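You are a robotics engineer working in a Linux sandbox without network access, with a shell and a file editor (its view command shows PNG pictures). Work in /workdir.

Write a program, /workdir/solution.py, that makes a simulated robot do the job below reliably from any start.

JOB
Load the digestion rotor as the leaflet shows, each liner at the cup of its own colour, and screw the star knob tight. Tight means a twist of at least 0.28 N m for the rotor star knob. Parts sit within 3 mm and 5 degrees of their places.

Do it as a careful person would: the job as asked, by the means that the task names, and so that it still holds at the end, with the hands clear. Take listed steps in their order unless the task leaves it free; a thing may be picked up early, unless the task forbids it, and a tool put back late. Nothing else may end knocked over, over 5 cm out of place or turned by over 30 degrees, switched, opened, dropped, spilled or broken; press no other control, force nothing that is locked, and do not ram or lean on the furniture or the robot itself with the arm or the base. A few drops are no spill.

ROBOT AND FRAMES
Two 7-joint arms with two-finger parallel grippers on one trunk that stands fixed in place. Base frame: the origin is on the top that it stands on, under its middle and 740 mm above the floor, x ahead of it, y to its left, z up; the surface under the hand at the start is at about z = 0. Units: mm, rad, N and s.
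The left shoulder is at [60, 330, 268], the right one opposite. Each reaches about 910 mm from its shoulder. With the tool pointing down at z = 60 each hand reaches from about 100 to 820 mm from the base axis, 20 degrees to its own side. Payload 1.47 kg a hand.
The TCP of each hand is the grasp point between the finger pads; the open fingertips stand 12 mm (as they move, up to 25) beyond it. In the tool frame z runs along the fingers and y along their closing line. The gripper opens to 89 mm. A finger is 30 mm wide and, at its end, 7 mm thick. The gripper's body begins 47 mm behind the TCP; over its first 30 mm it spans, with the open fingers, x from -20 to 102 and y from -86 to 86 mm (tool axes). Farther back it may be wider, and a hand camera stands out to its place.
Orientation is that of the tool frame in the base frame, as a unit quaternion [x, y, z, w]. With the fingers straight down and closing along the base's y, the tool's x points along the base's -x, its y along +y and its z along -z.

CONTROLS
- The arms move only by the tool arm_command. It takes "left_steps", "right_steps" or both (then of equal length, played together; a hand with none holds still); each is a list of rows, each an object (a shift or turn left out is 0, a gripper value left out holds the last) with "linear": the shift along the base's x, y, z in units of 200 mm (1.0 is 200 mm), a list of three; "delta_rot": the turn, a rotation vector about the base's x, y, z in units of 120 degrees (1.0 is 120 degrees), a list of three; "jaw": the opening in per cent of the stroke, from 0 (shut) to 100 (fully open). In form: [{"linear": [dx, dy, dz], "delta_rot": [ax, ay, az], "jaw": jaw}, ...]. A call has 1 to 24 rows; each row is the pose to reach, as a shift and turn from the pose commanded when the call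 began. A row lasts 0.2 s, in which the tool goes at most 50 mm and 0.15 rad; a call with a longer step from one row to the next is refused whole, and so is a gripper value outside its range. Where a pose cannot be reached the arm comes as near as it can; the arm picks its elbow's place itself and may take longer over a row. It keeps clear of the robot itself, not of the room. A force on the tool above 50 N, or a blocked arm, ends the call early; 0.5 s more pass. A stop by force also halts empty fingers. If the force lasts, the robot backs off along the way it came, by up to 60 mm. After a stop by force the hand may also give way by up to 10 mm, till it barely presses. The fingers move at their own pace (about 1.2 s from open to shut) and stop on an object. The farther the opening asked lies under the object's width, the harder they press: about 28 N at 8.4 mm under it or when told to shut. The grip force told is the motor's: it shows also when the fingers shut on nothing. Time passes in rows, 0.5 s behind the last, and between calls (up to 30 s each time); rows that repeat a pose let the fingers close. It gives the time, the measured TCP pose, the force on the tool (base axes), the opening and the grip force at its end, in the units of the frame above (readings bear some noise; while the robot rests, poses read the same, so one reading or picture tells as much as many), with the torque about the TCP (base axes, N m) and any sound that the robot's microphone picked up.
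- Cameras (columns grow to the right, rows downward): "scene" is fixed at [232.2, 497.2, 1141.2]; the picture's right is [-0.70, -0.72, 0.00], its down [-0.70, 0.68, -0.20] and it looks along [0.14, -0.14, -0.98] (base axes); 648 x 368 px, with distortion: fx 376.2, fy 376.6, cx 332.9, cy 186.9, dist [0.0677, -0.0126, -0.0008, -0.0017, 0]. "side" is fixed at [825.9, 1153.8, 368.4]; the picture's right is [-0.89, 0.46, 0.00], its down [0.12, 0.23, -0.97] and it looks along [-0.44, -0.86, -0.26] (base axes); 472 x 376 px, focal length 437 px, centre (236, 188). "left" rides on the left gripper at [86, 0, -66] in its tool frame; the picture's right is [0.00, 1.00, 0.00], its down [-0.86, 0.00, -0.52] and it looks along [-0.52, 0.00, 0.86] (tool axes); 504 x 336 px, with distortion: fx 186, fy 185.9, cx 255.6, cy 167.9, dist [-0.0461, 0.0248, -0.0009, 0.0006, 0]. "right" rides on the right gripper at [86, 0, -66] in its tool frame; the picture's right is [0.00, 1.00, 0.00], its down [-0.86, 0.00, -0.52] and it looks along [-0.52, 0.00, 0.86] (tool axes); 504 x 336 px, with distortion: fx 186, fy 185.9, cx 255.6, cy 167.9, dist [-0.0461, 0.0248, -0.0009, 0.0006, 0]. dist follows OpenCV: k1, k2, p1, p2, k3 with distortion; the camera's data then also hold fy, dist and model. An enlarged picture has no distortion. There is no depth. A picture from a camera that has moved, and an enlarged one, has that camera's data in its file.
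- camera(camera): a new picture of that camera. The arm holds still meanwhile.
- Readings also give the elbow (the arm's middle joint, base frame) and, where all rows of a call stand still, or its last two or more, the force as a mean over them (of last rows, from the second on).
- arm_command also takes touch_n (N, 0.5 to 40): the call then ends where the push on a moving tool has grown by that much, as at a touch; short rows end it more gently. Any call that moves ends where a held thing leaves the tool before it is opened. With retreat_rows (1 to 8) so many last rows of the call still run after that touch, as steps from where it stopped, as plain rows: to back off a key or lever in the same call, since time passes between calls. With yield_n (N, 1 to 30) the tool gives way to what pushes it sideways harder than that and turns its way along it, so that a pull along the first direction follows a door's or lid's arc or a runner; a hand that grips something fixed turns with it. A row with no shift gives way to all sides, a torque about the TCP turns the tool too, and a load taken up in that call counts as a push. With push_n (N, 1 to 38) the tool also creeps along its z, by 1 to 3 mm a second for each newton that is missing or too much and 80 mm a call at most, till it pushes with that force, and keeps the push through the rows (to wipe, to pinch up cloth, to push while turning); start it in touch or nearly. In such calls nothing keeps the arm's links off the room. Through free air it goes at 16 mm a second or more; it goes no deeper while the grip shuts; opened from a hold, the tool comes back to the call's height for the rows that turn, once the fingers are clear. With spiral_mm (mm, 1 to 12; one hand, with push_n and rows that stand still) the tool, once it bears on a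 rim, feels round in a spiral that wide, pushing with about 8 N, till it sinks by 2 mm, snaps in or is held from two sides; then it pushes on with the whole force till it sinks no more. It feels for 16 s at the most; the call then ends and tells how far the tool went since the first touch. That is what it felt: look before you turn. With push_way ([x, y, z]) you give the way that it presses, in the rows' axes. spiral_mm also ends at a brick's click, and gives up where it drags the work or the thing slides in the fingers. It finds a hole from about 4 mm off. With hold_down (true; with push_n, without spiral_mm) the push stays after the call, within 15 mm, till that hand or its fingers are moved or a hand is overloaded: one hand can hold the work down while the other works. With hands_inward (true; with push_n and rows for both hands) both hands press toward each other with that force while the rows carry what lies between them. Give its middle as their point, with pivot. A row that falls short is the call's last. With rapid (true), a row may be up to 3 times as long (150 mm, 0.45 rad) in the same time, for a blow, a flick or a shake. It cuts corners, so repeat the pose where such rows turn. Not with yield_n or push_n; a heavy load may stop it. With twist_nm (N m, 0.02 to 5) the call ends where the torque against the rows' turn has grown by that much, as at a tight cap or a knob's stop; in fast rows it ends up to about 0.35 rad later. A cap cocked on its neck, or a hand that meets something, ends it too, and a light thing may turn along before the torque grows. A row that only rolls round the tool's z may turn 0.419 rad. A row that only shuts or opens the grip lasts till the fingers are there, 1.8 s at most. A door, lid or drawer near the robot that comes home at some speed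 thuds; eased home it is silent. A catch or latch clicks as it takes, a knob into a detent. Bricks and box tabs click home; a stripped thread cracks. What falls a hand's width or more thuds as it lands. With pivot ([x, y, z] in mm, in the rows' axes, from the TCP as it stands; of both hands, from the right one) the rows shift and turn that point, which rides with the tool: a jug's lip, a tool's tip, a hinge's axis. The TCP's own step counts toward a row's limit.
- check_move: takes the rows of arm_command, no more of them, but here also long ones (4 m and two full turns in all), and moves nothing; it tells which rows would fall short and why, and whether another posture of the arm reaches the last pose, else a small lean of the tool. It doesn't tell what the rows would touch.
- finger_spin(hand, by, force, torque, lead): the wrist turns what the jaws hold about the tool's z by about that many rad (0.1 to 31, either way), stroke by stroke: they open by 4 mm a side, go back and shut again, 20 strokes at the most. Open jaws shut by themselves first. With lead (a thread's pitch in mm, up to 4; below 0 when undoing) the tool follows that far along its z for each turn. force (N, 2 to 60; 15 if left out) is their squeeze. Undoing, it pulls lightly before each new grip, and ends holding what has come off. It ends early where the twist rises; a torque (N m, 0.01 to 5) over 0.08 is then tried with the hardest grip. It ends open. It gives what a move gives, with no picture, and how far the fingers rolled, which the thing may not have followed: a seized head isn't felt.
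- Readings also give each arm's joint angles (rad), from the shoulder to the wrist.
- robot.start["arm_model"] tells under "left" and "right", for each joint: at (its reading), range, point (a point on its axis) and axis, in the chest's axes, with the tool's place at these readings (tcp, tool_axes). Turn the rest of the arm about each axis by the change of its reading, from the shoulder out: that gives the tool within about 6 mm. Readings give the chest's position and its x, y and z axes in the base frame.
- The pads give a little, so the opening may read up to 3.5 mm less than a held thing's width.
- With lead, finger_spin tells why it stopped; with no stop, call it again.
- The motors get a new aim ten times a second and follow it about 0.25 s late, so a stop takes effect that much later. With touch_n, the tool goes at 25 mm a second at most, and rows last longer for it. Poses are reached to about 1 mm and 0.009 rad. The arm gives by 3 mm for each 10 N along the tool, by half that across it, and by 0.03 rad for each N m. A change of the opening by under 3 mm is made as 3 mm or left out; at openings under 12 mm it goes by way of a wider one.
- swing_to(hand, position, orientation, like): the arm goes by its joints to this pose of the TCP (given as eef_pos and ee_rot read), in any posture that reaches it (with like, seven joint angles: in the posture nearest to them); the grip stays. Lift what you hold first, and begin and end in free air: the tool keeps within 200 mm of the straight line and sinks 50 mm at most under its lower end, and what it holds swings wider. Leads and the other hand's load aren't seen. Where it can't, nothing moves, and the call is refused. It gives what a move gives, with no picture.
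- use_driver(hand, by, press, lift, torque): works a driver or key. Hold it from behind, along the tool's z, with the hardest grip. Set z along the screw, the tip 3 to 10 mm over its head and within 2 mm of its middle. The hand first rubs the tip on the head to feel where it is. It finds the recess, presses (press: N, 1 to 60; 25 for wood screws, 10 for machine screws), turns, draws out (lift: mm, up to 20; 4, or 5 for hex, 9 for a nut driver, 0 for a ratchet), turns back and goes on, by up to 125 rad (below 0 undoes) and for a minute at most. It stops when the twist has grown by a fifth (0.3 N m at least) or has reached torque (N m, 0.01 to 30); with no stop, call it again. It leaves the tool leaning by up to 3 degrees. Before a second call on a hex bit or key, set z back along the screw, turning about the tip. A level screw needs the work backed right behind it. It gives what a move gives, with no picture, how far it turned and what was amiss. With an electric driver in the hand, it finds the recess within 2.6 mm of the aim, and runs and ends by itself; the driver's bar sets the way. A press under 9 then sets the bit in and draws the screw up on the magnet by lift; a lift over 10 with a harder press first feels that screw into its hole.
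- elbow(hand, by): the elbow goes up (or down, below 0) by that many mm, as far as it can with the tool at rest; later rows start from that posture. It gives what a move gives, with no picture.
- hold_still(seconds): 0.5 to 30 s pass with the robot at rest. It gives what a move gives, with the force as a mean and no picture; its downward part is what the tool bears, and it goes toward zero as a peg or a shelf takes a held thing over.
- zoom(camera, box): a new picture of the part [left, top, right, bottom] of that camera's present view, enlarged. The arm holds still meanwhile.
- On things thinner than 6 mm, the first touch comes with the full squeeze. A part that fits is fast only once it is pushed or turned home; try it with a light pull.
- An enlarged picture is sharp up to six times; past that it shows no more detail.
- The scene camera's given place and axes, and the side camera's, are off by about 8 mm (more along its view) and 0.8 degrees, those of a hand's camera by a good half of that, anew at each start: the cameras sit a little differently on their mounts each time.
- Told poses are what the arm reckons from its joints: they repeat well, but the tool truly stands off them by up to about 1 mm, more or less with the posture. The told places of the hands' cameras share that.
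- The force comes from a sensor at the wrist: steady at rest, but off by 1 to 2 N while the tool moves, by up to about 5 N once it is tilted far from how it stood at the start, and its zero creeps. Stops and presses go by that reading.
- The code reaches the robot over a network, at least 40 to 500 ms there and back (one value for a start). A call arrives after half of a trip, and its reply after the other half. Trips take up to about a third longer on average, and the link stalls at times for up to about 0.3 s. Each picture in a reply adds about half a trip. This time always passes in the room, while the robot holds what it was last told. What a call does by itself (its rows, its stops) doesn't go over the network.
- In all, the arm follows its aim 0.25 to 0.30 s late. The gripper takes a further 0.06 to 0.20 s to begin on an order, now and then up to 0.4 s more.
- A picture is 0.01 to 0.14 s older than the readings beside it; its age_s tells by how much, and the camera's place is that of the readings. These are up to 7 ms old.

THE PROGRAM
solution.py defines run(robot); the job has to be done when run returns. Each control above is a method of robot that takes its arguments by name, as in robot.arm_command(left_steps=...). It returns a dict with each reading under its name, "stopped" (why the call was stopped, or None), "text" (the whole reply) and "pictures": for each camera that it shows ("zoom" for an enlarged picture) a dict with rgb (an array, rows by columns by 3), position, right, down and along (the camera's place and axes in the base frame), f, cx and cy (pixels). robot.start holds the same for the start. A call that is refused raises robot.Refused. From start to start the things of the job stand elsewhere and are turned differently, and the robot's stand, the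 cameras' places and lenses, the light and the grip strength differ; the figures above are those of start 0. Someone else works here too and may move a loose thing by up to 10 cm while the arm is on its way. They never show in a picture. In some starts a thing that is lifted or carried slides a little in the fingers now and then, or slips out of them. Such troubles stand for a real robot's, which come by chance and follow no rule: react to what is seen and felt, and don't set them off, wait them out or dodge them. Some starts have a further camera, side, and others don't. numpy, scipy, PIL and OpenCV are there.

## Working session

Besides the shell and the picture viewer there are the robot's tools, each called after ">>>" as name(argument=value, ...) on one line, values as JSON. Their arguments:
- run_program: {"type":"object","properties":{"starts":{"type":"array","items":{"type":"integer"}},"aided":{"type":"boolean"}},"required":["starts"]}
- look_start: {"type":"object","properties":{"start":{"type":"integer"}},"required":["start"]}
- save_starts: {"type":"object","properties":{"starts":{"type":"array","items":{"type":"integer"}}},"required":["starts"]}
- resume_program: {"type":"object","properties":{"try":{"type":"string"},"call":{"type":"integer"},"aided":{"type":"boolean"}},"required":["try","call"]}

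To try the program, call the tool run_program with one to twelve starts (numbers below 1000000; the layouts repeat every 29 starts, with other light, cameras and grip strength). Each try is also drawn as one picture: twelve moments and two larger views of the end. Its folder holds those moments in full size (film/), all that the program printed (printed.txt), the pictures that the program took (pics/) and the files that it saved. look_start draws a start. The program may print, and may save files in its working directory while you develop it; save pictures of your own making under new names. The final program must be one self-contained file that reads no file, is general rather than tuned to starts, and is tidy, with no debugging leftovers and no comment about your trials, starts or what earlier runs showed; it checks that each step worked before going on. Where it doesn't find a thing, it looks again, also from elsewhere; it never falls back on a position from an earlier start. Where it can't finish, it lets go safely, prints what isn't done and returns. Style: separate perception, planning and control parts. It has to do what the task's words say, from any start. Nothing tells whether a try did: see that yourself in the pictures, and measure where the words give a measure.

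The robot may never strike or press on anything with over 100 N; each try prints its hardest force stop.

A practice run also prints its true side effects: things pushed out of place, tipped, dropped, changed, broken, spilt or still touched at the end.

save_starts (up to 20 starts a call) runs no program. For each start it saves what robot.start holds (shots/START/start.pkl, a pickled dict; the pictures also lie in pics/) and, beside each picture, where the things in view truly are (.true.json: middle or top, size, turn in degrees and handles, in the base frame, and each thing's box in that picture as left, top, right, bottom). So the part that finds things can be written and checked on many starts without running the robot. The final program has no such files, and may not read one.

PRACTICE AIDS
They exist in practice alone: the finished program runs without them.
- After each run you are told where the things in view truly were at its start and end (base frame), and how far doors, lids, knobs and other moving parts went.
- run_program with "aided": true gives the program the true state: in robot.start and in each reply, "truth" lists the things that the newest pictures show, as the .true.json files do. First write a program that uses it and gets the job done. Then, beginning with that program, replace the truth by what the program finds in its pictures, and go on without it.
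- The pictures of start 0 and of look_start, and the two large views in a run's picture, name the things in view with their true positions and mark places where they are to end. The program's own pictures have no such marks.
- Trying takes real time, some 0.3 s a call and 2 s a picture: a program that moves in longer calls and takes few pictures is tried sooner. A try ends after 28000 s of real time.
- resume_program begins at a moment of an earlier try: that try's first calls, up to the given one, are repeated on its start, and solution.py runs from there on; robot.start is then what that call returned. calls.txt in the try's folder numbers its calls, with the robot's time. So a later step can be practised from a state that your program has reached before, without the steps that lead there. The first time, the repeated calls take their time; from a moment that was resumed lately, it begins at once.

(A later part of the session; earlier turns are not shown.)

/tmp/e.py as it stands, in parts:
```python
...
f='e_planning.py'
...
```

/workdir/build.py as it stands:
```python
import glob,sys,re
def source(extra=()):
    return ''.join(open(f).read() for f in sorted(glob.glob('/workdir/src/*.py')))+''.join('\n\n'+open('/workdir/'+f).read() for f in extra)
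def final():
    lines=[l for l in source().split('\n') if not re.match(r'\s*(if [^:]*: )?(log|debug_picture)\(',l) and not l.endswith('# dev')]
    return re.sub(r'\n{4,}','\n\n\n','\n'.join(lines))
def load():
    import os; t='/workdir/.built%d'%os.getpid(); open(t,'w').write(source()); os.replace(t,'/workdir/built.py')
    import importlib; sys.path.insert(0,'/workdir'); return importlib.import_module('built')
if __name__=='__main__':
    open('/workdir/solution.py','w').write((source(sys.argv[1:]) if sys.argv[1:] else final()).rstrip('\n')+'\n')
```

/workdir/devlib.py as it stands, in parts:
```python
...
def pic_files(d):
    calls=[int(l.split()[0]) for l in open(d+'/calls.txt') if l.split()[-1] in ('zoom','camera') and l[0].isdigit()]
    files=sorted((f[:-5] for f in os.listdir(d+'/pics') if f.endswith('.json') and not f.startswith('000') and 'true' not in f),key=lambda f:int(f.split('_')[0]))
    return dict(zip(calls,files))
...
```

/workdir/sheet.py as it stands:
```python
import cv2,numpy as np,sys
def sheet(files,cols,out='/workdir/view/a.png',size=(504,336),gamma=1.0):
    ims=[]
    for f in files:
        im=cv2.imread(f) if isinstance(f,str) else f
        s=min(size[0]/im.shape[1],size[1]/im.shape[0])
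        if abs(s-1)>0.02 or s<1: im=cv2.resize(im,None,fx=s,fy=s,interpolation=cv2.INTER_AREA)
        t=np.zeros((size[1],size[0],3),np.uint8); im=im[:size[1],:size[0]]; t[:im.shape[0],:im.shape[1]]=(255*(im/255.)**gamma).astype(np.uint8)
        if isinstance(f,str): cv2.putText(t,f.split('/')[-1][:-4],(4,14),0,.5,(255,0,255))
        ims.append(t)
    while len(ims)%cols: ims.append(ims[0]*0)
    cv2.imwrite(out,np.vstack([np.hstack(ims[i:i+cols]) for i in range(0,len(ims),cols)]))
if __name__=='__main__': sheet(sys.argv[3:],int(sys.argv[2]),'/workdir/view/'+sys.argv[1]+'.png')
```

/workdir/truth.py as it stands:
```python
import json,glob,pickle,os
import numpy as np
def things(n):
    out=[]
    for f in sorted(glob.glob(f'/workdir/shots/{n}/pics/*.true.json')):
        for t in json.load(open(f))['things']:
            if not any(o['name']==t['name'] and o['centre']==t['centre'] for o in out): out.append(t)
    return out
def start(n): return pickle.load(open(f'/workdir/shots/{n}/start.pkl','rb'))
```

>>> run_program(starts=[333,334,335,336,337,338,339,340,341,342,343,344])

```text
start 333: the program ran to its end; ended at 740 s after 438 calls; force stops 0; side effects: none; picture: runs/070_start333/film.png
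truly, at the start (base frame, mm): digestion rotor middle [355.0, -229.0, 84.0], turned -51.0 degrees; pressure sleeve middle [59.0, -202.0, 42.0], turned 25.0 degrees; red banded liner middle [707.0, -241.0, 52.0], turned -88.0 degrees; liner lid middle [433.0, -92.0, 14.0], turned -166.0 degrees; pressure sleeve middle [281.0, -65.0, 42.0], turned 150.0 degrees; yellow banded liner middle [470.0, -328.0, 52.0], turned -174.0 degrees; liner lid middle [246.0, -374.0, 14.0], turned -35.0 degrees; pressure sleeve middle [234.0, -141.0, 42.0], turned 5.0 degrees; green banded liner middle [540.0, -242.0, 52.0], turned -41.0 degrees; liner lid middle [632.0, -292.0, 14.0], turned -59.0 degrees; pressure sleeve middle [177.0, -38.0, 42.0], turned -112.0 degrees; blue banded liner middle [554.0, -372.0, 52.0], turned -147.0 degrees; liner lid middle [402.0, -405.0, 14.0], turned 143.0 degrees; rotor clamping cross middle [162.0, 133.0, 15.0], turned 85.0 degrees; rotor star knob middle [698.0, -458.0, 11.0], turned -10.0 degrees; leaflet middle [564.0, 0.0, 133.0], turned -44.0 degrees
truly, at the end (base frame, mm): digestion rotor middle [355.0, -229.0, 84.0], turned -51.0 degrees; pressure sleeve middle [411.0, -235.0, 56.0], turned -43.0 degrees; red banded liner middle [299.0, -222.0, 66.0], turned 9.0 degrees; liner lid middle [299.0, -222.0, 124.0], turned -52.0 degrees; pressure sleeve middle [299.0, -223.0, 56.0], turned -117.0 degrees; yellow banded liner middle [349.0, -285.0, 66.0], turned 117.0 degrees; liner lid middle [411.0, -235.0, 124.0], turned -2.0 degrees; pressure sleeve middle [349.0, -286.0, 56.0], turned -132.0 degrees; green banded liner middle [411.0, -235.0, 66.0], turned -35.0 degrees; liner lid middle [349.0, -285.0, 124.0], turned -95.0 degrees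; pressure sleeve middle [361.0, -173.0, 56.0], turned -138.0 degrees; blue banded liner middle [361.0, -173.0, 66.0], turned -94.0 degrees; liner lid middle [361.0, -173.0, 124.0], turned -174.0 degrees; rotor clamping cross middle [355.0, -229.0, 138.0], turned 128.0 degrees; rotor star knob middle [355.0, -229.0, 164.0], turned 84.0 degrees
The rotor is loaded and the knob tightened to 0.45 N m.
real 695 s, cpu 39 s, calls 438

start 334: the program ran to its end; ended at 941 s after 480 calls; force stops 0; side effects: none; picture: runs/070_start334/film.png
truly, at the start (base frame, mm): digestion rotor middle [333.0, 221.0, 84.0], turned -127.0 degrees; pressure sleeve middle [404.0, 86.0, 42.0], turned -74.0 degrees; red banded liner middle [205.0, -49.0, 52.0], turned 38.0 degrees; liner lid middle [555.0, 320.0, 14.0], turned 100.0 degrees; pressure sleeve middle [252.0, 414.0, 42.0], turned 92.0 degrees; yellow banded liner middle [204.0, 88.0, 52.0], turned -155.0 degrees; liner lid middle [429.0, 410.0, 14.0], turned -22.0 degrees; pressure sleeve middle [517.0, 186.0, 42.0], turned -174.0 degrees; green banded liner middle [369.0, 28.0, 52.0], turned -72.0 degrees; liner lid middle [273.0, 11.0, 14.0], turned -88.0 degrees; pressure sleeve middle [632.0, 233.0, 42.0], turned 96.0 degrees; blue banded liner middle [169.0, 6.0, 52.0], turned 77.0 degrees; liner lid middle [156.0, 135.0, 14.0], turned 97.0 degrees; rotor clamping cross middle [489.0, 543.0, 15.0], turned -8.0 degrees; rotor star knob middle [255.0, -130.0, 11.0], turned 113.0 degrees; leaflet middle [529.0, -26.0, 133.0], turned -135.0 degrees
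truly, at the end (base frame, mm): digestion rotor middle [333.0, 221.0, 84.0], turned -127.0 degrees; pressure sleeve middle [389.0, 229.0, 56.0], turned -5.0 degrees; red banded liner middle [326.0, 277.0, 66.0], turned 175.0 degrees; liner lid middle [279.0, 214.0, 124.0], turned -12.0 degrees; pressure sleeve middle [326.0, 277.0, 56.0], turned 160.0 degrees; yellow banded liner middle [278.0, 214.0, 66.0], turned 121.0 degrees; liner lid middle [342.0, 166.0, 124.0], turned -64.0 degrees; pressure sleeve middle [342.0, 166.0, 56.0], turned 104.0 degrees; green banded liner middle [342.0, 166.0, 66.0], turned -71.0 degrees; liner lid middle [326.0, 277.0, 124.0], turned 10.0 degrees; pressure sleeve middle [278.0, 214.0, 56.0], turned 4.0 degrees; blue banded liner middle [389.0, 229.0, 66.0], turned 139.0 degrees; liner lid middle [389.0, 229.0, 124.0], turned 135.0 degrees; rotor clamping cross middle [334.0, 221.0, 138.0], turned -38.0 degrees; rotor star knob middle [333.0, 221.0, 164.0], turned 169.0 degrees
The rotor is loaded and the knob tightened to 0.49 N m.
real 826 s, cpu 43 s, calls 480

start 335: the program ran to its end; ended at 729 s after 466 calls; force stops 0; side effects: none; picture: runs/070_start335/film.png
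truly, at the start (base frame, mm): digestion rotor middle [341.0, 211.0, 84.0], turned -137.0 degrees; pressure sleeve middle [693.0, 246.0, 42.0], turned -31.0 degrees; red banded liner middle [245.0, -77.0, 52.0], turned 136.0 degrees; liner lid middle [398.0, 334.0, 14.0], turned -139.0 degrees; pressure sleeve middle [574.0, 246.0, 42.0], turned 144.0 degrees; yellow banded liner middle [100.0, 171.0, 52.0], turned -64.0 degrees; liner lid middle [603.0, 356.0, 14.0], turned -76.0 degrees; pressure sleeve middle [633.0, 431.0, 42.0], turned 99.0 degrees; green banded liner middle [370.0, 42.0, 52.0], turned -135.0 degrees; liner lid middle [221.0, 356.0, 14.0], turned -173.0 degrees; pressure sleeve middle [263.0, 434.0, 42.0], turned 97.0 degrees; blue banded liner middle [228.0, 100.0, 52.0], turned -117.0 degrees; liner lid middle [297.0, -17.0, 14.0], turned 28.0 degrees; rotor clamping cross middle [497.0, 562.0, 15.0], turned 86.0 degrees; rotor star knob middle [132.0, -91.0, 11.0], turned -158.0 degrees; leaflet middle [531.0, -16.0, 133.0], turned -134.0 degrees
truly, at the end (base frame, mm): digestion rotor middle [341.0, 211.0, 84.0], turned -137.0 degrees; pressure sleeve middle [397.0, 209.0, 56.0], turned -63.0 degrees; red banded liner middle [343.0, 267.0, 66.0], turned 176.0 degrees; liner lid middle [339.0, 155.0, 124.0], turned -177.0 degrees; pressure sleeve middle [284.0, 213.0, 56.0], turned 12.0 degrees; yellow banded liner middle [284.0, 213.0, 66.0], turned -142.0 degrees; liner lid middle [284.0, 212.0, 124.0], turned 180.0 degrees; pressure sleeve middle [339.0, 156.0, 56.0], turned 23.0 degrees; green banded liner middle [339.0, 156.0, 66.0], turned -141.0 degrees; liner lid middle [397.0, 210.0, 124.0], turned 155.0 degrees; pressure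 sleeve middle [343.0, 267.0, 56.0], turned 155.0 degrees; blue banded liner middle [397.0, 209.0, 66.0], turned -78.0 degrees; liner lid middle [343.0, 267.0, 124.0], turned 135.0 degrees; rotor clamping cross middle [341.0, 211.0, 138.0], turned 43.0 degrees; rotor star knob middle [341.0, 211.0, 164.0], turned -115.0 degrees
lid at the green cup: the part is no longer where it was
The rotor is loaded and the knob tightened to 0.46 N m.
real 722 s, cpu 43 s, calls 466

start 336: the program ran to its end; ended at 865 s after 476 calls; force stops 0; side effects: none; picture: runs/070_start336/film.png
truly, at the start (base frame, mm): digestion rotor middle [339.0, 222.0, 84.0], turned 47.0 degrees; pressure sleeve middle [479.0, 278.0, 42.0], turned -89.0 degrees; red banded liner middle [196.0, -38.0, 52.0], turned -152.0 degrees; liner lid middle [476.0, 488.0, 14.0], turned -13.0 degrees; pressure sleeve middle [559.0, 305.0, 42.0], turned -72.0 degrees; yellow banded liner middle [254.0, 29.0, 52.0], turned -20.0 degrees; liner lid middle [582.0, 504.0, 14.0], turned -139.0 degrees; pressure sleeve middle [475.0, 161.0, 42.0], turned 101.0 degrees; green banded liner middle [320.0, 0.0, 52.0], turned -5.0 degrees; liner lid middle [417.0, 87.0, 14.0], turned -85.0 degrees; pressure sleeve middle [533.0, 203.0, 42.0], turned -146.0 degrees; blue banded liner middle [302.0, 64.0, 52.0], turned 34.0 degrees; liner lid middle [266.0, -119.0, 14.0], turned -134.0 degrees; rotor clamping cross middle [711.0, 440.0, 15.0], turned 4.0 degrees; rotor star knob middle [125.0, -3.0, 11.0], turned -91.0 degrees; leaflet middle [523.0, -25.0, 133.0], turned -135.0 degrees
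truly, at the end (base frame, mm): digestion rotor middle [337.0, 221.0, 84.0], turned 45.0 degrees; pressure sleeve middle [394.0, 222.0, 56.0], turned -119.0 degrees; red banded liner middle [338.0, 165.0, 66.0], turned -132.0 degrees; liner lid middle [337.0, 277.0, 124.0], turned -12.0 degrees; pressure sleeve middle [281.0, 221.0, 56.0], turned 148.0 degrees; yellow banded liner middle [394.0, 222.0, 66.0], turned 21.0 degrees; liner lid middle [338.0, 165.0, 124.0], turned 171.0 degrees; pressure sleeve middle [338.0, 166.0, 56.0], turned 20.0 degrees; green banded liner middle [337.0, 277.0, 66.0], turned 96.0 degrees; liner lid middle [282.0, 221.0, 124.0], turned 155.0 degrees; pressure sleeve middle [337.0, 277.0, 56.0], turned -65.0 degrees; blue banded liner middle [282.0, 220.0, 66.0], turned 6.0 degrees; liner lid middle [394.0, 222.0, 124.0], turned -3.0 degrees; rotor clamping cross middle [338.0, 222.0, 138.0], turned -45.0 degrees; rotor star knob middle [337.0, 221.0, 164.0], turned -63.0 degrees
The rotor is loaded and the knob tightened to 0.46 N m.
real 786 s, cpu 46 s, calls 476

start 337: the program ran to its end; ended at 307 s after 194 calls; force stops 0; side effects: none; picture: runs/070_start337/film.png
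truly, at the start (base frame, mm): digestion rotor middle [382.0, 139.0, 84.0], turned -37.0 degrees; pressure sleeve middle [224.0, 283.0, 42.0], turned 58.0 degrees; red banded liner middle [272.0, -83.0, 52.0], turned -160.0 degrees; liner lid middle [356.0, 366.0, 14.0], turned -7.0 degrees; pressure sleeve middle [562.0, 229.0, 42.0], turned 75.0 degrees; yellow banded liner middle [235.0, 200.0, 52.0], turned 23.0 degrees; liner lid middle [473.0, 259.0, 14.0], turned -88.0 degrees; pressure sleeve middle [487.0, 626.0, 42.0], turned -175.0 degrees; green banded liner middle [269.0, -8.0, 52.0], turned 144.0 degrees; liner lid middle [153.0, 221.0, 14.0], turned -77.0 degrees; pressure sleeve middle [614.0, 368.0, 42.0], turned 51.0 degrees; blue banded liner middle [166.0, 66.0, 52.0], turned -108.0 degrees; liner lid middle [206.0, -136.0, 14.0], turned -53.0 degrees; rotor clamping cross middle [477.0, 425.0, 15.0], turned 162.0 degrees; rotor star knob middle [108.0, 131.0, 11.0], turned -105.0 degrees; leaflet middle [544.0, -25.0, 133.0], turned -136.0 degrees
truly, at the end (base frame, mm): digestion rotor middle [382.0, 139.0, 84.0], turned -37.0 degrees; pressure sleeve middle [430.0, 165.0, 65.0], turned 70.0 degrees; red banded liner middle [272.0, -83.0, 52.0], turned -160.0 degrees; liner lid middle [356.0, 366.0, 14.0], turned -7.0 degrees; pressure sleeve middle [390.0, 83.0, 56.0], turned 42.0 degrees; yellow banded liner middle [235.0, 200.0, 52.0], turned 23.0 degrees; liner lid middle [473.0, 259.0, 14.0], turned -88.0 degrees; pressure sleeve middle [327.0, 131.0, 56.0], turned -17.0 degrees; green banded liner middle [269.0, -8.0, 52.0], turned 144.0 degrees; liner lid middle [153.0, 221.0, 14.0], turned -77.0 degrees; pressure sleeve middle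 [375.0, 194.0, 56.0], turned 149.0 degrees; blue banded liner middle [166.0, 66.0, 52.0], turned -108.0 degrees; liner lid middle [206.0, -136.0, 14.0], turned -53.0 degrees; rotor clamping cross middle [477.0, 425.0, 15.0], turned 162.0 degrees; rotor star knob middle [108.0, 131.0, 11.0], turned -105.0 degrees
sleeve at the green cup: the part stopped 31 mm short of its seat
sleeve at the green cup: the part has left the fingers
Stopped because the part for the sleeve at the green cup is out of reach. Not done: sleeve at the green cup, liner at the red cup, liner at the blue cup, liner at the yellow cup, liner at the green cup, lid at the red cup, lid at the blue cup, lid at the yellow cup, lid at the green cup, cross, knob, tightening the knob.
real 303 s, cpu 53 s, calls 194

start 338: the program ran to its end; ended at 823 s after 449 calls; force stops 0; side effects: none; picture: runs/070_start338/film.png
truly, at the start (base frame, mm): digestion rotor middle [323.0, 187.0, 84.0], turned -141.0 degrees; pressure sleeve middle [327.0, 487.0, 42.0], turned -2.0 degrees; red banded liner middle [194.0, -88.0, 52.0], turned -62.0 degrees; liner lid middle [530.0, 206.0, 14.0], turned 97.0 degrees; pressure sleeve middle [217.0, 336.0, 42.0], turned 72.0 degrees; yellow banded liner middle [202.0, 13.0, 52.0], turned -23.0 degrees; liner lid middle [149.0, 270.0, 14.0], turned -15.0 degrees; pressure sleeve middle [437.0, 372.0, 42.0], turned -49.0 degrees; green banded liner middle [289.0, -38.0, 52.0], turned -157.0 degrees; liner lid middle [260.0, 49.0, 14.0], turned 58.0 degrees; pressure sleeve middle [627.0, 434.0, 42.0], turned -96.0 degrees; blue banded liner middle [166.0, 118.0, 52.0], turned 69.0 degrees; liner lid middle [368.0, 33.0, 14.0],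 turned -114.0 degrees; rotor clamping cross middle [700.0, 295.0, 15.0], turned 134.0 degrees; rotor star knob middle [110.0, 51.0, 11.0], turned -1.0 degrees; leaflet middle [513.0, -30.0, 133.0], turned -135.0 degrees
truly, at the end (base frame, mm): digestion rotor middle [322.0, 187.0, 84.0], turned -141.0 degrees; pressure sleeve middle [317.0, 131.0, 56.0], turned -119.0 degrees; red banded liner middle [328.0, 243.0, 66.0], turned -43.0 degrees; liner lid middle [267.0, 193.0, 124.0], turned -8.0 degrees; pressure sleeve middle [379.0, 181.0, 56.0], turned 46.0 degrees; yellow banded liner middle [267.0, 193.0, 66.0], turned -120.0 degrees; liner lid middle [379.0, 181.0, 124.0], turned -21.0 degrees; pressure sleeve middle [328.0, 242.0, 56.0], turned 34.0 degrees; green banded liner middle [317.0, 132.0, 66.0], turned -166.0 degrees; liner lid middle [328.0, 242.0, 124.0], turned 141.0 degrees; pressure sleeve middle [267.0, 193.0, 56.0], turned 97.0 degrees; blue banded liner middle [379.0, 181.0, 66.0], turned 101.0 degrees; liner lid middle [317.0, 131.0, 124.0], turned -151.0 degrees; rotor clamping cross middle [323.0, 187.0, 138.0], turned 129.0 degrees; rotor star knob middle [322.0, 187.0, 164.0], turned -56.0 degrees
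The rotor is loaded and the knob tightened to 0.46 N m.
real 788 s, cpu 40 s, calls 449

start 339: the program ran to its end; ended at 1466 s after 772 calls; force stops 0; side effects: none; picture: runs/070_start339/film.png
truly, at the start (base frame, mm): digestion rotor middle [332.0, 178.0, 84.0], turned -131.0 degrees; pressure sleeve middle [593.0, 343.0, 42.0], turned 132.0 degrees; red banded liner middle [217.0, 3.0, 52.0], turned -104.0 degrees; liner lid middle [268.0, 341.0, 14.0], turned 117.0 degrees; pressure sleeve middle [461.0, 281.0, 42.0], turned -51.0 degrees; yellow banded liner middle [161.0, 296.0, 52.0], turned -97.0 degrees; liner lid middle [562.0, 425.0, 14.0], turned 167.0 degrees; pressure sleeve middle [376.0, 363.0, 42.0], turned 58.0 degrees; green banded liner middle [231.0, 83.0, 52.0], turned 172.0 degrees; liner lid middle [170.0, 148.0, 14.0], turned 52.0 degrees; pressure sleeve middle [514.0, 497.0, 42.0], turned 142.0 degrees; blue banded liner middle [169.0, 35.0, 52.0], turned -36.0 degrees; liner lid middle [101.0, 203.0, 14.0], turned -165.0 degrees; rotor clamping cross middle [711.0, 440.0, 15.0], turned -67.0 degrees; rotor star knob middle [60.0, 71.0, 11.0], turned -167.0 degrees; leaflet middle [604.0, 44.0, 133.0], turned -138.0 degrees
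truly, at the end (base frame, mm): digestion rotor middle [332.0, 178.0, 84.0], turned -131.0 degrees; pressure sleeve middle [336.0, 122.0, 56.0], turned 43.0 degrees; red banded liner middle [328.0, 234.0, 66.0], turned 18.0 degrees; liner lid middle [329.0, 234.0, 124.0], turned 145.0 degrees; pressure sleeve middle [277.0, 174.0, 56.0], turned 29.0 degrees; yellow banded liner middle [277.0, 175.0, 66.0], turned 85.0 degrees; liner lid middle [277.0, 175.0, 124.0], turned 50.0 degrees; pressure sleeve middle [328.0, 234.0, 56.0], turned 141.0 degrees; green banded liner middle [335.0, 122.0, 66.0], turned 174.0 degrees; liner lid middle [336.0, 122.0, 124.0], turned 75.0 degrees; pressure sleeve middle [388.0, 181.0, 56.0], turned -74.0 degrees; blue banded liner middle [388.0, 181.0, 66.0], turned 23.0 degrees; liner lid middle [389.0, 181.0, 124.0], turned -111.0 degrees; rotor clamping cross middle [333.0, 178.0, 138.0], turned -131.0 degrees; rotor star knob middle [332.0, 178.0, 164.0], turned -152.0 degrees
sleeve at the yellow cup: a move was stopped: stopped (left hand): the held thing left the tool; the commanded pose is now the measured one
sleeve at the yellow cup: a move was stopped: stopped in row 5 (right hand): the held thing left the tool; the commanded pose is now the measured one
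liner at the yellow cup: a move was stopped: stopped in row 10 (left hand): the held thing left the tool; the commanded pose is now the measured one
liner at the yellow cup: the part has slid in the fingers
liner at the yellow cup: the part has slid in the fingers
liner at the yellow cup: the part has left the fingers
The rotor is loaded and the knob tightened to 0.45 N m.
real 1274 s, cpu 147 s, calls 772

start 340: the program ran to its end; ended at 681 s after 455 calls; force stops 0; side effects: none; picture: runs/070_start340/film.png
truly, at the start (base frame, mm): digestion rotor middle [330.0, -172.0, 84.0], turned -137.0 degrees; pressure sleeve middle [268.0, -365.0, 42.0], turned 110.0 degrees; red banded liner middle [557.0, -205.0, 52.0], turned 84.0 degrees; liner lid middle [294.0, 73.0, 14.0], turned 134.0 degrees; pressure sleeve middle [480.0, -125.0, 42.0], turned -70.0 degrees; yellow banded liner middle [455.0, -345.0, 52.0], turned -6.0 degrees; liner lid middle [197.0, -105.0, 14.0], turned -37.0 degrees; pressure sleeve middle [48.0, -183.0, 42.0], turned -171.0 degrees; green banded liner middle [496.0, -234.0, 52.0], turned -159.0 degrees; liner lid middle [393.0, -423.0, 14.0], turned 82.0 degrees; pressure sleeve middle [196.0, -313.0, 42.0], turned -135.0 degrees; blue banded liner middle [546.0, -466.0, 52.0], turned 145.0 degrees; liner lid middle [349.0, -475.0, 14.0], turned 99.0 degrees; rotor clamping cross middle [170.0, 108.0, 15.0], turned 49.0 degrees; rotor star knob middle [609.0, -366.0, 11.0], turned -107.0 degrees; leaflet middle [591.0, -32.0, 133.0], turned -45.0 degrees
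truly, at the end (base frame, mm): digestion rotor middle [330.0, -172.0, 84.0], turned -137.0 degrees; pressure sleeve middle [329.0, -228.0, 56.0], turned 38.0 degrees; red banded liner middle [332.0, -115.0, 66.0], turned 123.0 degrees; liner lid middle [329.0, -228.0, 124.0], turned 42.0 degrees; pressure sleeve middle [273.0, -170.0, 56.0], turned 89.0 degrees; yellow banded liner middle [273.0, -170.0, 66.0], turned 143.0 degrees; liner lid middle [386.0, -173.0, 124.0], turned -59.0 degrees; pressure sleeve middle [331.0, -115.0, 56.0], turned 161.0 degrees; green banded liner middle [329.0, -227.0, 66.0], turned 129.0 degrees; liner lid middle [332.0, -115.0, 124.0], turned 140.0 degrees; pressure sleeve middle [386.0, -173.0, 56.0], turned -127.0 degrees; blue banded liner middle [386.0, -172.0, 66.0], turned -179.0 degrees; liner lid middle [274.0, -170.0, 124.0], turned -115.0 degrees; rotor clamping cross middle [331.0, -172.0, 138.0], turned 43.0 degrees; rotor star knob middle [330.0, -172.0, 164.0], turned -88.0 degrees
The rotor is loaded and the knob tightened to 0.46 N m.
real 689 s, cpu 36 s, calls 455

start 341: the program ran to its end; ended at 713 s after 478 calls; force stops 0; side effects: none; picture: runs/070_start341/film.png
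truly, at the start (base frame, mm): digestion rotor middle [302.0, 165.0, 84.0], turned -130.0 degrees; pressure sleeve middle [502.0, 366.0, 42.0], turned -24.0 degrees; red banded liner middle [112.0, -46.0, 52.0], turned 135.0 degrees; liner lid middle [638.0, 314.0, 14.0], turned 20.0 degrees; pressure sleeve middle [404.0, 59.0, 42.0], turned -46.0 degrees; yellow banded liner middle [131.0, 136.0, 52.0], turned 179.0 degrees; liner lid middle [381.0, 388.0, 14.0], turned 87.0 degrees; pressure sleeve middle [289.0, 459.0, 42.0], turned -160.0 degrees; green banded liner middle [210.0, -20.0, 52.0], turned 154.0 degrees; liner lid middle [347.0, 10.0, 14.0], turned -16.0 degrees; pressure sleeve middle [394.0, 292.0, 42.0], turned -116.0 degrees; blue banded liner middle [49.0, 115.0, 52.0], turned -179.0 degrees; liner lid middle [217.0, 298.0, 14.0], turned 103.0 degrees; rotor clamping cross middle [601.0, 457.0, 15.0], turned -27.0 degrees; rotor star knob middle [163.0, -95.0, 11.0], turned -150.0 degrees; leaflet middle [500.0, -54.0, 133.0], turned -135.0 degrees
truly, at the end (base frame, mm): digestion rotor middle [302.0, 165.0, 84.0], turned -130.0 degrees; pressure sleeve middle [358.0, 169.0, 56.0], turned -50.0 degrees; red banded liner middle [298.0, 220.0, 66.0], turned -93.0 degrees; liner lid middle [299.0, 220.0, 124.0], turned 31.0 degrees; pressure sleeve middle [298.0, 220.0, 56.0], turned 138.0 degrees; yellow banded liner middle [246.0, 159.0, 66.0], turned 118.0 degrees; liner lid middle [308.0, 109.0, 124.0], turned 33.0 degrees; pressure sleeve middle [246.0, 159.0, 56.0], turned 6.0 degrees; green banded liner middle [308.0, 109.0, 66.0], turned 157.0 degrees; liner lid middle [247.0, 159.0, 124.0], turned -20.0 degrees; pressure sleeve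 middle [307.0, 109.0, 56.0], turned -171.0 degrees; blue banded liner middle [358.0, 169.0, 66.0], turned -107.0 degrees; liner lid middle [358.0, 169.0, 124.0], turned 57.0 degrees; rotor clamping cross middle [303.0, 165.0, 138.0], turned -40.0 degrees; rotor star knob middle [302.0, 165.0, 164.0], turned -100.0 degrees
The rotor is loaded and the knob tightened to 0.46 N m.
real 702 s, cpu 45 s, calls 478

start 342: the program ran to its end; ended at 717 s after 445 calls; force stops 0; side effects: none; picture: runs/070_start342/film.png
truly, at the start (base frame, mm): digestion rotor middle [339.0, 198.0, 84.0], turned -135.0 degrees; pressure sleeve middle [256.0, 494.0, 42.0], turned -125.0 degrees; red banded liner middle [256.0, -88.0, 52.0], turned -51.0 degrees; liner lid middle [463.0, 385.0, 14.0], turned 34.0 degrees; pressure sleeve middle [567.0, 301.0, 42.0], turned 121.0 degrees; yellow banded liner middle [158.0, 127.0, 52.0], turned 168.0 degrees; liner lid middle [162.0, 278.0, 14.0], turned -41.0 degrees; pressure sleeve middle [643.0, 441.0, 42.0], turned -62.0 degrees; green banded liner middle [258.0, 14.0, 52.0], turned 144.0 degrees; liner lid middle [376.0, 413.0, 14.0], turned -23.0 degrees; pressure sleeve middle [492.0, 163.0, 42.0], turned 169.0 degrees; blue banded liner middle [68.0, 57.0, 52.0], turned 61.0 degrees; liner lid middle [392.0, 57.0, 14.0], turned -126.0 degrees; rotor clamping cross middle [522.0, 561.0, 15.0], turned 47.0 degrees; rotor star knob middle [146.0, -37.0, 11.0], turned -127.0 degrees; leaflet middle [560.0, -1.0, 133.0], turned -134.0 degrees
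truly, at the end (base frame, mm): digestion rotor middle [339.0, 197.0, 84.0], turned -136.0 degrees; pressure sleeve middle [283.0, 199.0, 56.0], turned 45.0 degrees; red banded liner middle [339.0, 254.0, 66.0], turned 69.0 degrees; liner lid middle [284.0, 199.0, 124.0], turned -87.0 degrees; pressure sleeve middle [339.0, 254.0, 56.0], turned -150.0 degrees; yellow banded liner middle [283.0, 199.0, 66.0], turned 81.0 degrees; liner lid middle [395.0, 197.0, 124.0], turned -52.0 degrees; pressure sleeve middle [339.0, 141.0, 56.0], turned -164.0 degrees; green banded liner middle [339.0, 141.0, 66.0], turned 145.0 degrees; liner lid middle [339.0, 141.0, 124.0], turned -73.0 degrees; pressure sleeve middle [395.0, 198.0, 56.0], turned 178.0 degrees; blue banded liner middle [394.0, 197.0, 66.0], turned 158.0 degrees; liner lid middle [339.0, 254.0, 124.0], turned -97.0 degrees; rotor clamping cross middle [339.0, 198.0, 138.0], turned -45.0 degrees; rotor star knob middle [339.0, 197.0, 164.0], turned -35.0 degrees
The rotor is loaded and the knob tightened to 0.46 N m.
real 700 s, cpu 42 s, calls 445

start 343: the program ran to its end; ended at 894 s after 531 calls; force stops 0; side effects: none; picture: runs/070_start343/film.png
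truly, at the start (base frame, mm): digestion rotor middle [301.0, 229.0, 84.0], turned -135.0 degrees; pressure sleeve middle [600.0, 281.0, 42.0], turned 31.0 degrees; red banded liner middle [250.0, -113.0, 52.0], turned -49.0 degrees; liner lid middle [522.0, 612.0, 14.0], turned -144.0 degrees; pressure sleeve middle [516.0, 364.0, 42.0], turned 11.0 degrees; yellow banded liner middle [175.0, 152.0, 52.0], turned 137.0 degrees; liner lid middle [422.0, 291.0, 14.0], turned -41.0 degrees; pressure sleeve middle [547.0, 199.0, 42.0], turned -76.0 degrees; green banded liner middle [365.0, 88.0, 52.0], turned 123.0 degrees; liner lid middle [264.0, 21.0, 14.0], turned 101.0 degrees; pressure sleeve middle [449.0, 152.0, 42.0], turned -124.0 degrees; blue banded liner middle [202.0, -15.0, 52.0], turned 138.0 degrees; liner lid middle [130.0, 247.0, 14.0], turned -117.0 degrees; rotor clamping cross middle [770.0, 377.0, 15.0], turned -95.0 degrees; rotor star knob middle [126.0, -98.0, 11.0], turned 156.0 degrees; leaflet middle [550.0, -19.0, 133.0], turned -136.0 degrees
truly, at the end (base frame, mm): digestion rotor middle [298.0, 229.0, 84.0], turned -138.0 degrees; pressure sleeve middle [243.0, 232.0, 56.0], turned -131.0 degrees; red banded liner middle [302.0, 284.0, 66.0], turned 119.0 degrees; liner lid middle [296.0, 172.0, 124.0], turned 152.0 degrees; pressure sleeve middle [296.0, 172.0, 56.0], turned -72.0 degrees; yellow banded liner middle [242.0, 231.0, 66.0], turned 46.0 degrees; liner lid middle [302.0, 284.0, 124.0], turned -34.0 degrees; pressure sleeve middle [355.0, 226.0, 56.0], turned -69.0 degrees; green banded liner middle [296.0, 172.0, 66.0], turned 109.0 degrees; liner lid middle [243.0, 231.0, 124.0], turned 38.0 degrees; pressure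 sleeve middle [301.0, 284.0, 56.0], turned -17.0 degrees; blue banded liner middle [355.0, 226.0, 66.0], turned -168.0 degrees; liner lid middle [355.0, 226.0, 124.0], turned -15.0 degrees; rotor clamping cross middle [299.0, 229.0, 138.0], turned 132.0 degrees; rotor star knob middle [298.0, 229.0, 164.0], turned -132.0 degrees
lid at the blue cup: a move was stopped: stopped in row 15 (left hand): the held thing left the tool; the commanded pose is now the measured one
The rotor is loaded and the knob tightened to 0.46 N m.
real 876 s, cpu 74 s, calls 531

start 344: the program ran to its end; ended at 758 s after 496 calls; force stops 0; side effects: none; picture: runs/070_start344/film.png
truly, at the start (base frame, mm): digestion rotor middle [365.0, 160.0, 84.0], turned 127.0 degrees; pressure sleeve middle [342.0, 377.0, 42.0], turned -62.0 degrees; red banded liner middle [341.0, -144.0, 52.0], turned 20.0 degrees; liner lid middle [689.0, 361.0, 14.0], turned 139.0 degrees; pressure sleeve middle [426.0, 494.0, 42.0], turned -92.0 degrees; yellow banded liner middle [281.0, 40.0, 52.0], turned 148.0 degrees; liner lid middle [286.0, 291.0, 14.0], turned -121.0 degrees; pressure sleeve middle [523.0, 250.0, 42.0], turned -79.0 degrees; green banded liner middle [297.0, -28.0, 52.0], turned -84.0 degrees; liner lid middle [203.0, 112.0, 14.0], turned -121.0 degrees; pressure sleeve middle [447.0, 295.0, 42.0], turned 105.0 degrees; blue banded liner middle [91.0, 163.0, 52.0], turned -121.0 degrees; liner lid middle [156.0, 48.0, 14.0], turned 158.0 degrees; rotor clamping cross middle [552.0, 559.0, 15.0], turned -153.0 degrees; rotor star knob middle [227.0, -136.0, 11.0], turned -41.0 degrees; leaflet middle [556.0, 23.0, 133.0], turned -132.0 degrees
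truly, at the end (base frame, mm): digestion rotor middle [423.0, 173.0, 84.0], turned 129.0 degrees; pressure sleeve middle [478.0, 167.0, 56.0], turned -80.0 degrees; red banded liner middle [479.0, 167.0, 66.0], turned -20.0 degrees; liner lid middle [430.0, 228.0, 124.0], turned 142.0 degrees; pressure sleeve middle [430.0, 228.0, 56.0], turned -39.0 degrees; yellow banded liner middle [430.0, 228.0, 66.0], turned -102.0 degrees; liner lid middle [479.0, 167.0, 124.0], turned -127.0 degrees; pressure sleeve middle [367.0, 179.0, 56.0], turned 148.0 degrees; green banded liner middle [367.0, 179.0, 66.0], turned 176.0 degrees; liner lid middle [367.0, 179.0, 124.0], turned 173.0 degrees; pressure sleeve middle [417.0, 117.0, 56.0], turned -7.0 degrees; blue banded liner middle [417.0, 117.0, 66.0], turned -120.0 degrees; liner lid middle [417.0, 117.0, 124.0], turned -168.0 degrees; rotor clamping cross middle [423.0, 173.0, 138.0], turned 128.0 degrees; rotor star knob middle [423.0, 173.0, 164.0], turned 21.0 degrees
sleeve at the green cup: the rotor is not where it was
The rotor is loaded and the knob tightened to 0.46 N m.
real 739 s, cpu 54 s, calls 496
```

```bash
cd /workdir && grep -n "seated sleeve" runs/070_start337/log.txt | tail -1; awk '$1>=100' runs/070_start337/log.txt | grep -v "   pic\|arrived\|elbow" | cut -c1-190 | head -70; ls runs/070_start337/*.jpg | tail -25 | tr '\n' ' '
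```

```text
197:164   seated sleeve at the yellow cup [-0.12  0.8  -0.06] 0.26
100 put sleeve at the yellow cup 15.64 [ -0.64 413.36  80.15  -0.18  -0.     0.17   0.  ]
102 held 0.84 shift [ -0.49  -0.02 -24.06] turn [ 0.23  0.25 -0.  ] gap 40.00
102 measure rotor 0.85 shift [-0.23  1.65  0.32] top [-0.23  1.65  0.32] tilt 0.00
104 held 0.83 shift [0.26 0.09 0.11] turn [ 0.   -0.09  0.  ] gap 40.00
104 measure rotor 0.86 shift [ 0.2  -0.08  0.11] top [ 0.2  -0.08  0.11] tilt 0.00
104   off [-0.4   0.67 57.97] 0.11 [ 0.19  0.02  0.46  2.19 -0.04  1.1  -0.15]
107     [call 107 arm_command] stopped in row 12 (left hand): the force on the tool changed by as much as was asked; the commanded pose now lies on the row's line, as far along as the tool g
107   down True short 0.07 [-0.07 -0.3   0.07] [0.  0.3 0.4] 40.00
110 measure sleeve 0.97 shift [ 0.72 -0.77  0.25] top [ 0.38 -0.41  0.25] tilt 0.05
110   coloured True
110   seated sleeve at the yellow cup [ 0.19 -0.79  0.25] 0.05
110 choice left 7.16 True
113 pick sleeve None [223.14 282.82   0.  ] moved [-2.11 -1.2   0.13] 0.95 [ -0.28 170.71  66.08  -0.5    0.     0.17  -0.  ]
117 confirm sleeve 0.95 [ 0.52 -0.31 -0.16] 1.00
119 confirm sleeve 0.87 [ 0.45 -0.33 -0.14] 1.00
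120 gripped 38.70 23.2 [0.2 0.3 0. ]
122 put sleeve at the green cup 15.72 [ -0.45 420.89  79.95  -0.02   0.     0.17  -0.  ]
124 held 0.74 shift [-0.61 -0.61 -0.08] turn [-0.13  0.08  0.  ] gap 38.70
124 measure rotor 0.84 shift [-1.    0.13  0.21] top [-1.    0.13  0.21] tilt 0.00
126 held 0.79 shift [-0.23 -0.17  0.37] turn [-0.01  0.03  0.  ] gap 38.70
126 measure rotor 0.80 shift [-0.17 -0.34 -0.11] top [-0.17 -0.34 -0.11] tilt 0.00
126   off [-0.09 -0.09 56.55] 0.26 [ 0.11  0.08  0.35  2.2  -0.04  1.03  0.01]
129     [call 129 arm_command] stopped in row 2 (left hand): the force on the tool changed by as much as was asked; the commanded pose now lies on the row's line, as far along as the tool go
130     [call 130 arm_command] stopped in row 2 (left hand): the force on the tool changed by as much as was asked; the commanded pose now lies on the row's line, as far along as the tool go
131     [call 131 arm_command] stopped in row 2 (left hand): the force on the tool changed by as much as was asked; the commanded pose now lies on the row's line, as far along as the tool go
132     [call 132 arm_command] stopped in row 2 (left hand): the force on the tool changed by as much as was asked; the commanded pose now lies on the row's line, as far along as the tool go
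132   down True short 30.95 [ 0.    0.61 30.95] [-0.1  0.2  0.7] 38.70
133 TRACE 
133 PRINT sleeve at the green cup: the part stopped 31 mm short of its seat
134     [call 134 arm_command] stopped in row 6 (left hand): the held thing left the tool; the commanded pose is now the measured one 
134 TEXT stopped in row 6 (left hand): the held thing left the tool; the commanded pose is now the measured one
138 sight rotor 0.79 [381.81 138.65  -0.01] 0.14
139 TRACE 
139 PRINT sleeve at the green cup: the part has left the fingers
139 lost at [371.13 135.38 264.04] 29.90
142 found sleeve [419.79 180.96  56.01] 0.00 0.33 None True True 0.00
145 found sleeve [419.82 180.3   55.99] 0.00 0.39 None True True 0.17
146 fallen? sleeve [434.9 160.5  50. ] 90.00 0.43
147 found sleeve [427.82 160.34  66.14] 85.92 0.55 None True True 0.44
147 fallen? sleeve [434.9 160.5  50. ] 90.00 0.40
148 found sleeve [429.33 161.84  63.41] 84.80 0.50 None True True 0.44
148 fallen? sleeve [450.9 176.5  20. ] 90.00 0.32
149 found sleeve [442.59 174.4   26.57] 82.48 0.25 None True True 0.16
149 fallen? sleeve [410.9 200.5  50. ] 90.00 0.32
150 fallen? sleeve [439.81 176.65  40.  ] 30.00 0.64
151 found sleeve [425.12 160.06  72.89] 38.46 0.76 None True True 0.38
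151 fallen? sleeve [447.81 192.65  40.  ] 30.00 0.63
151 fallen? sleeve [415.81 204.65  40.  ] 60.00 0.52
151 fallen? sleeve [323.81 104.65  90.  ] 30.00 0.48
154 review fallen sleeve [428.88 160.3   70.11] [ 3.76  0.24 -2.78] 37.92 0.71
157 review fallen sleeve [430.21 163.33  66.74] [ 1.33  3.03 -3.37] 37.35 0.67
159 TEXT left hand out of reach, approached as far as the arm can: row 1
161 review fallen sleeve [429.35 164.37  64.56] [-0.86  1.04 -2.18] 36.42 0.71
162 measure sleeve 0.96 shift [ 1.6   1.01 -0.33] top [ 1.34  0.66 -0.33] tilt 0.35
162   coloured True
162   seated sleeve at the red cup [0.44 1.25 0.4 ] 0.35
163 measure sleeve 0.98 shift [ 0.52 -0.98 -0.26] top [ 0.6  -0.8  -0.26] tilt 0.16
163   coloured True
163   seated sleeve at the blue cup [0.55 0.33 0.29] 0.16
164 measure sleeve 0.95 shift [-0.53  1.53 -0.31] top [-0.41  1.09 -0.31] tilt 0.26
164   coloured True
164   seated sleeve at the yellow cup [-0.12  0.8  -0.06] 0.26
166 swung left [-0.   -0.31  0.01  2.    0.    1.45  1.83] [-0.24 -0.68  0.08]
167 swung left [-0.5  -0.25 -0.01  1.87 -0.    1.53  1.47] [ 0.81 -0.8  -0.43]
168 swung left [-1.   -0.19 -0.04  1.72 -0.01  1.61  1.1 ] [ 0.09 -0.34 -0.35]
169 swung left [-1.54 -0.11 -0.02  1.55 -0.    1.71  0.74] [1.03 0.02 0.33]
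170 swung left [-1.73 -0.02 -0.35  1.36 -0.01  1.81  0.37] [-0.49 -0.17  0.02]
171 swung left [-2.02  0.12 -0.68  1.11  0.08  1.93 -0.05] [0.81 0.9  0.3 ]
177 review fallen sleeve [429.09 164.59  64.7 ] [-0.27  0.22  0.13] 36.35 0.73
180 review fallen sleeve [428.96 164.72  63.79] [-0.12  0.14 -0.91] 36.31 0.72
runs/070_start337/d019_held.jpg runs/070_start337/d020_measure.jpg runs/070_start337/d021_measure.jpg runs/070_start337/d022_confirm.jpg runs/070_start337/d023_confirm.jpg runs/070_start337/d024_held.jpg runs/070_start337/d025_measure.jpg runs/070_start337/d026_held.jpg runs/070_start337/d027_measure.jpg runs/070_start337/d028_search.jpg runs/070_start337/d029_fallen.jpg runs/070_start337/d030_fallen.jpg runs/070_start337/d031_fallen.jpg runs/070_start337/d032_fallen.jpg runs/070_start337/d033_fallen.jpg runs/070_start337/d034_review.jpg runs/070_start337/d035_review.jpg runs/070_start337/d036_review.jpg runs/070_start337/d037_measure.jpg runs/070_start337/d038_measure.jpg runs/070_start337/d039_measure.jpg runs/070_start337/d040_review.jpg runs/070_start337/d041_review.jpg runs/070_start337/d042_review.jpg runs/070_start337/d043_review.jpg 
```

>>> save_starts(starts=[337])

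```text
shots/337: start.pkl, pics/000_scene.true.json, pics/000_right.true.json, pics/000_left.true.json, pics/000_side.true.json
```

```bash
cd /workdir && python3 - <<'E'
from devlib import *
d='runs/070_start337'; f=pic_files(d)
sheet([f'{d}/d026_held.jpg',f'{d}/pics/{f[135]}.png' if 135 in f else f'{d}/pics/{f[min(c for c in f if c>133)]}.png',f'{d}/d034_review.jpg',f'{d}/d036_review.jpg',f'{d}/d040_review.jpg',f'{d}/d042_review.jpg'],3)
E
sed -n 126,136p runs/070_start337/calls.txt
```

```text
126 191.7 s zoom
127 192.2 s check_move
128 193.7 s arm_command
129 194.8 s arm_command
130 195.9 s arm_command
131 197.1 s arm_command
132 198.2 s arm_command
133 199.9 s arm_command
134 201.4 s arm_command
135 201.5 s camera
136 205.0 s arm_command
```

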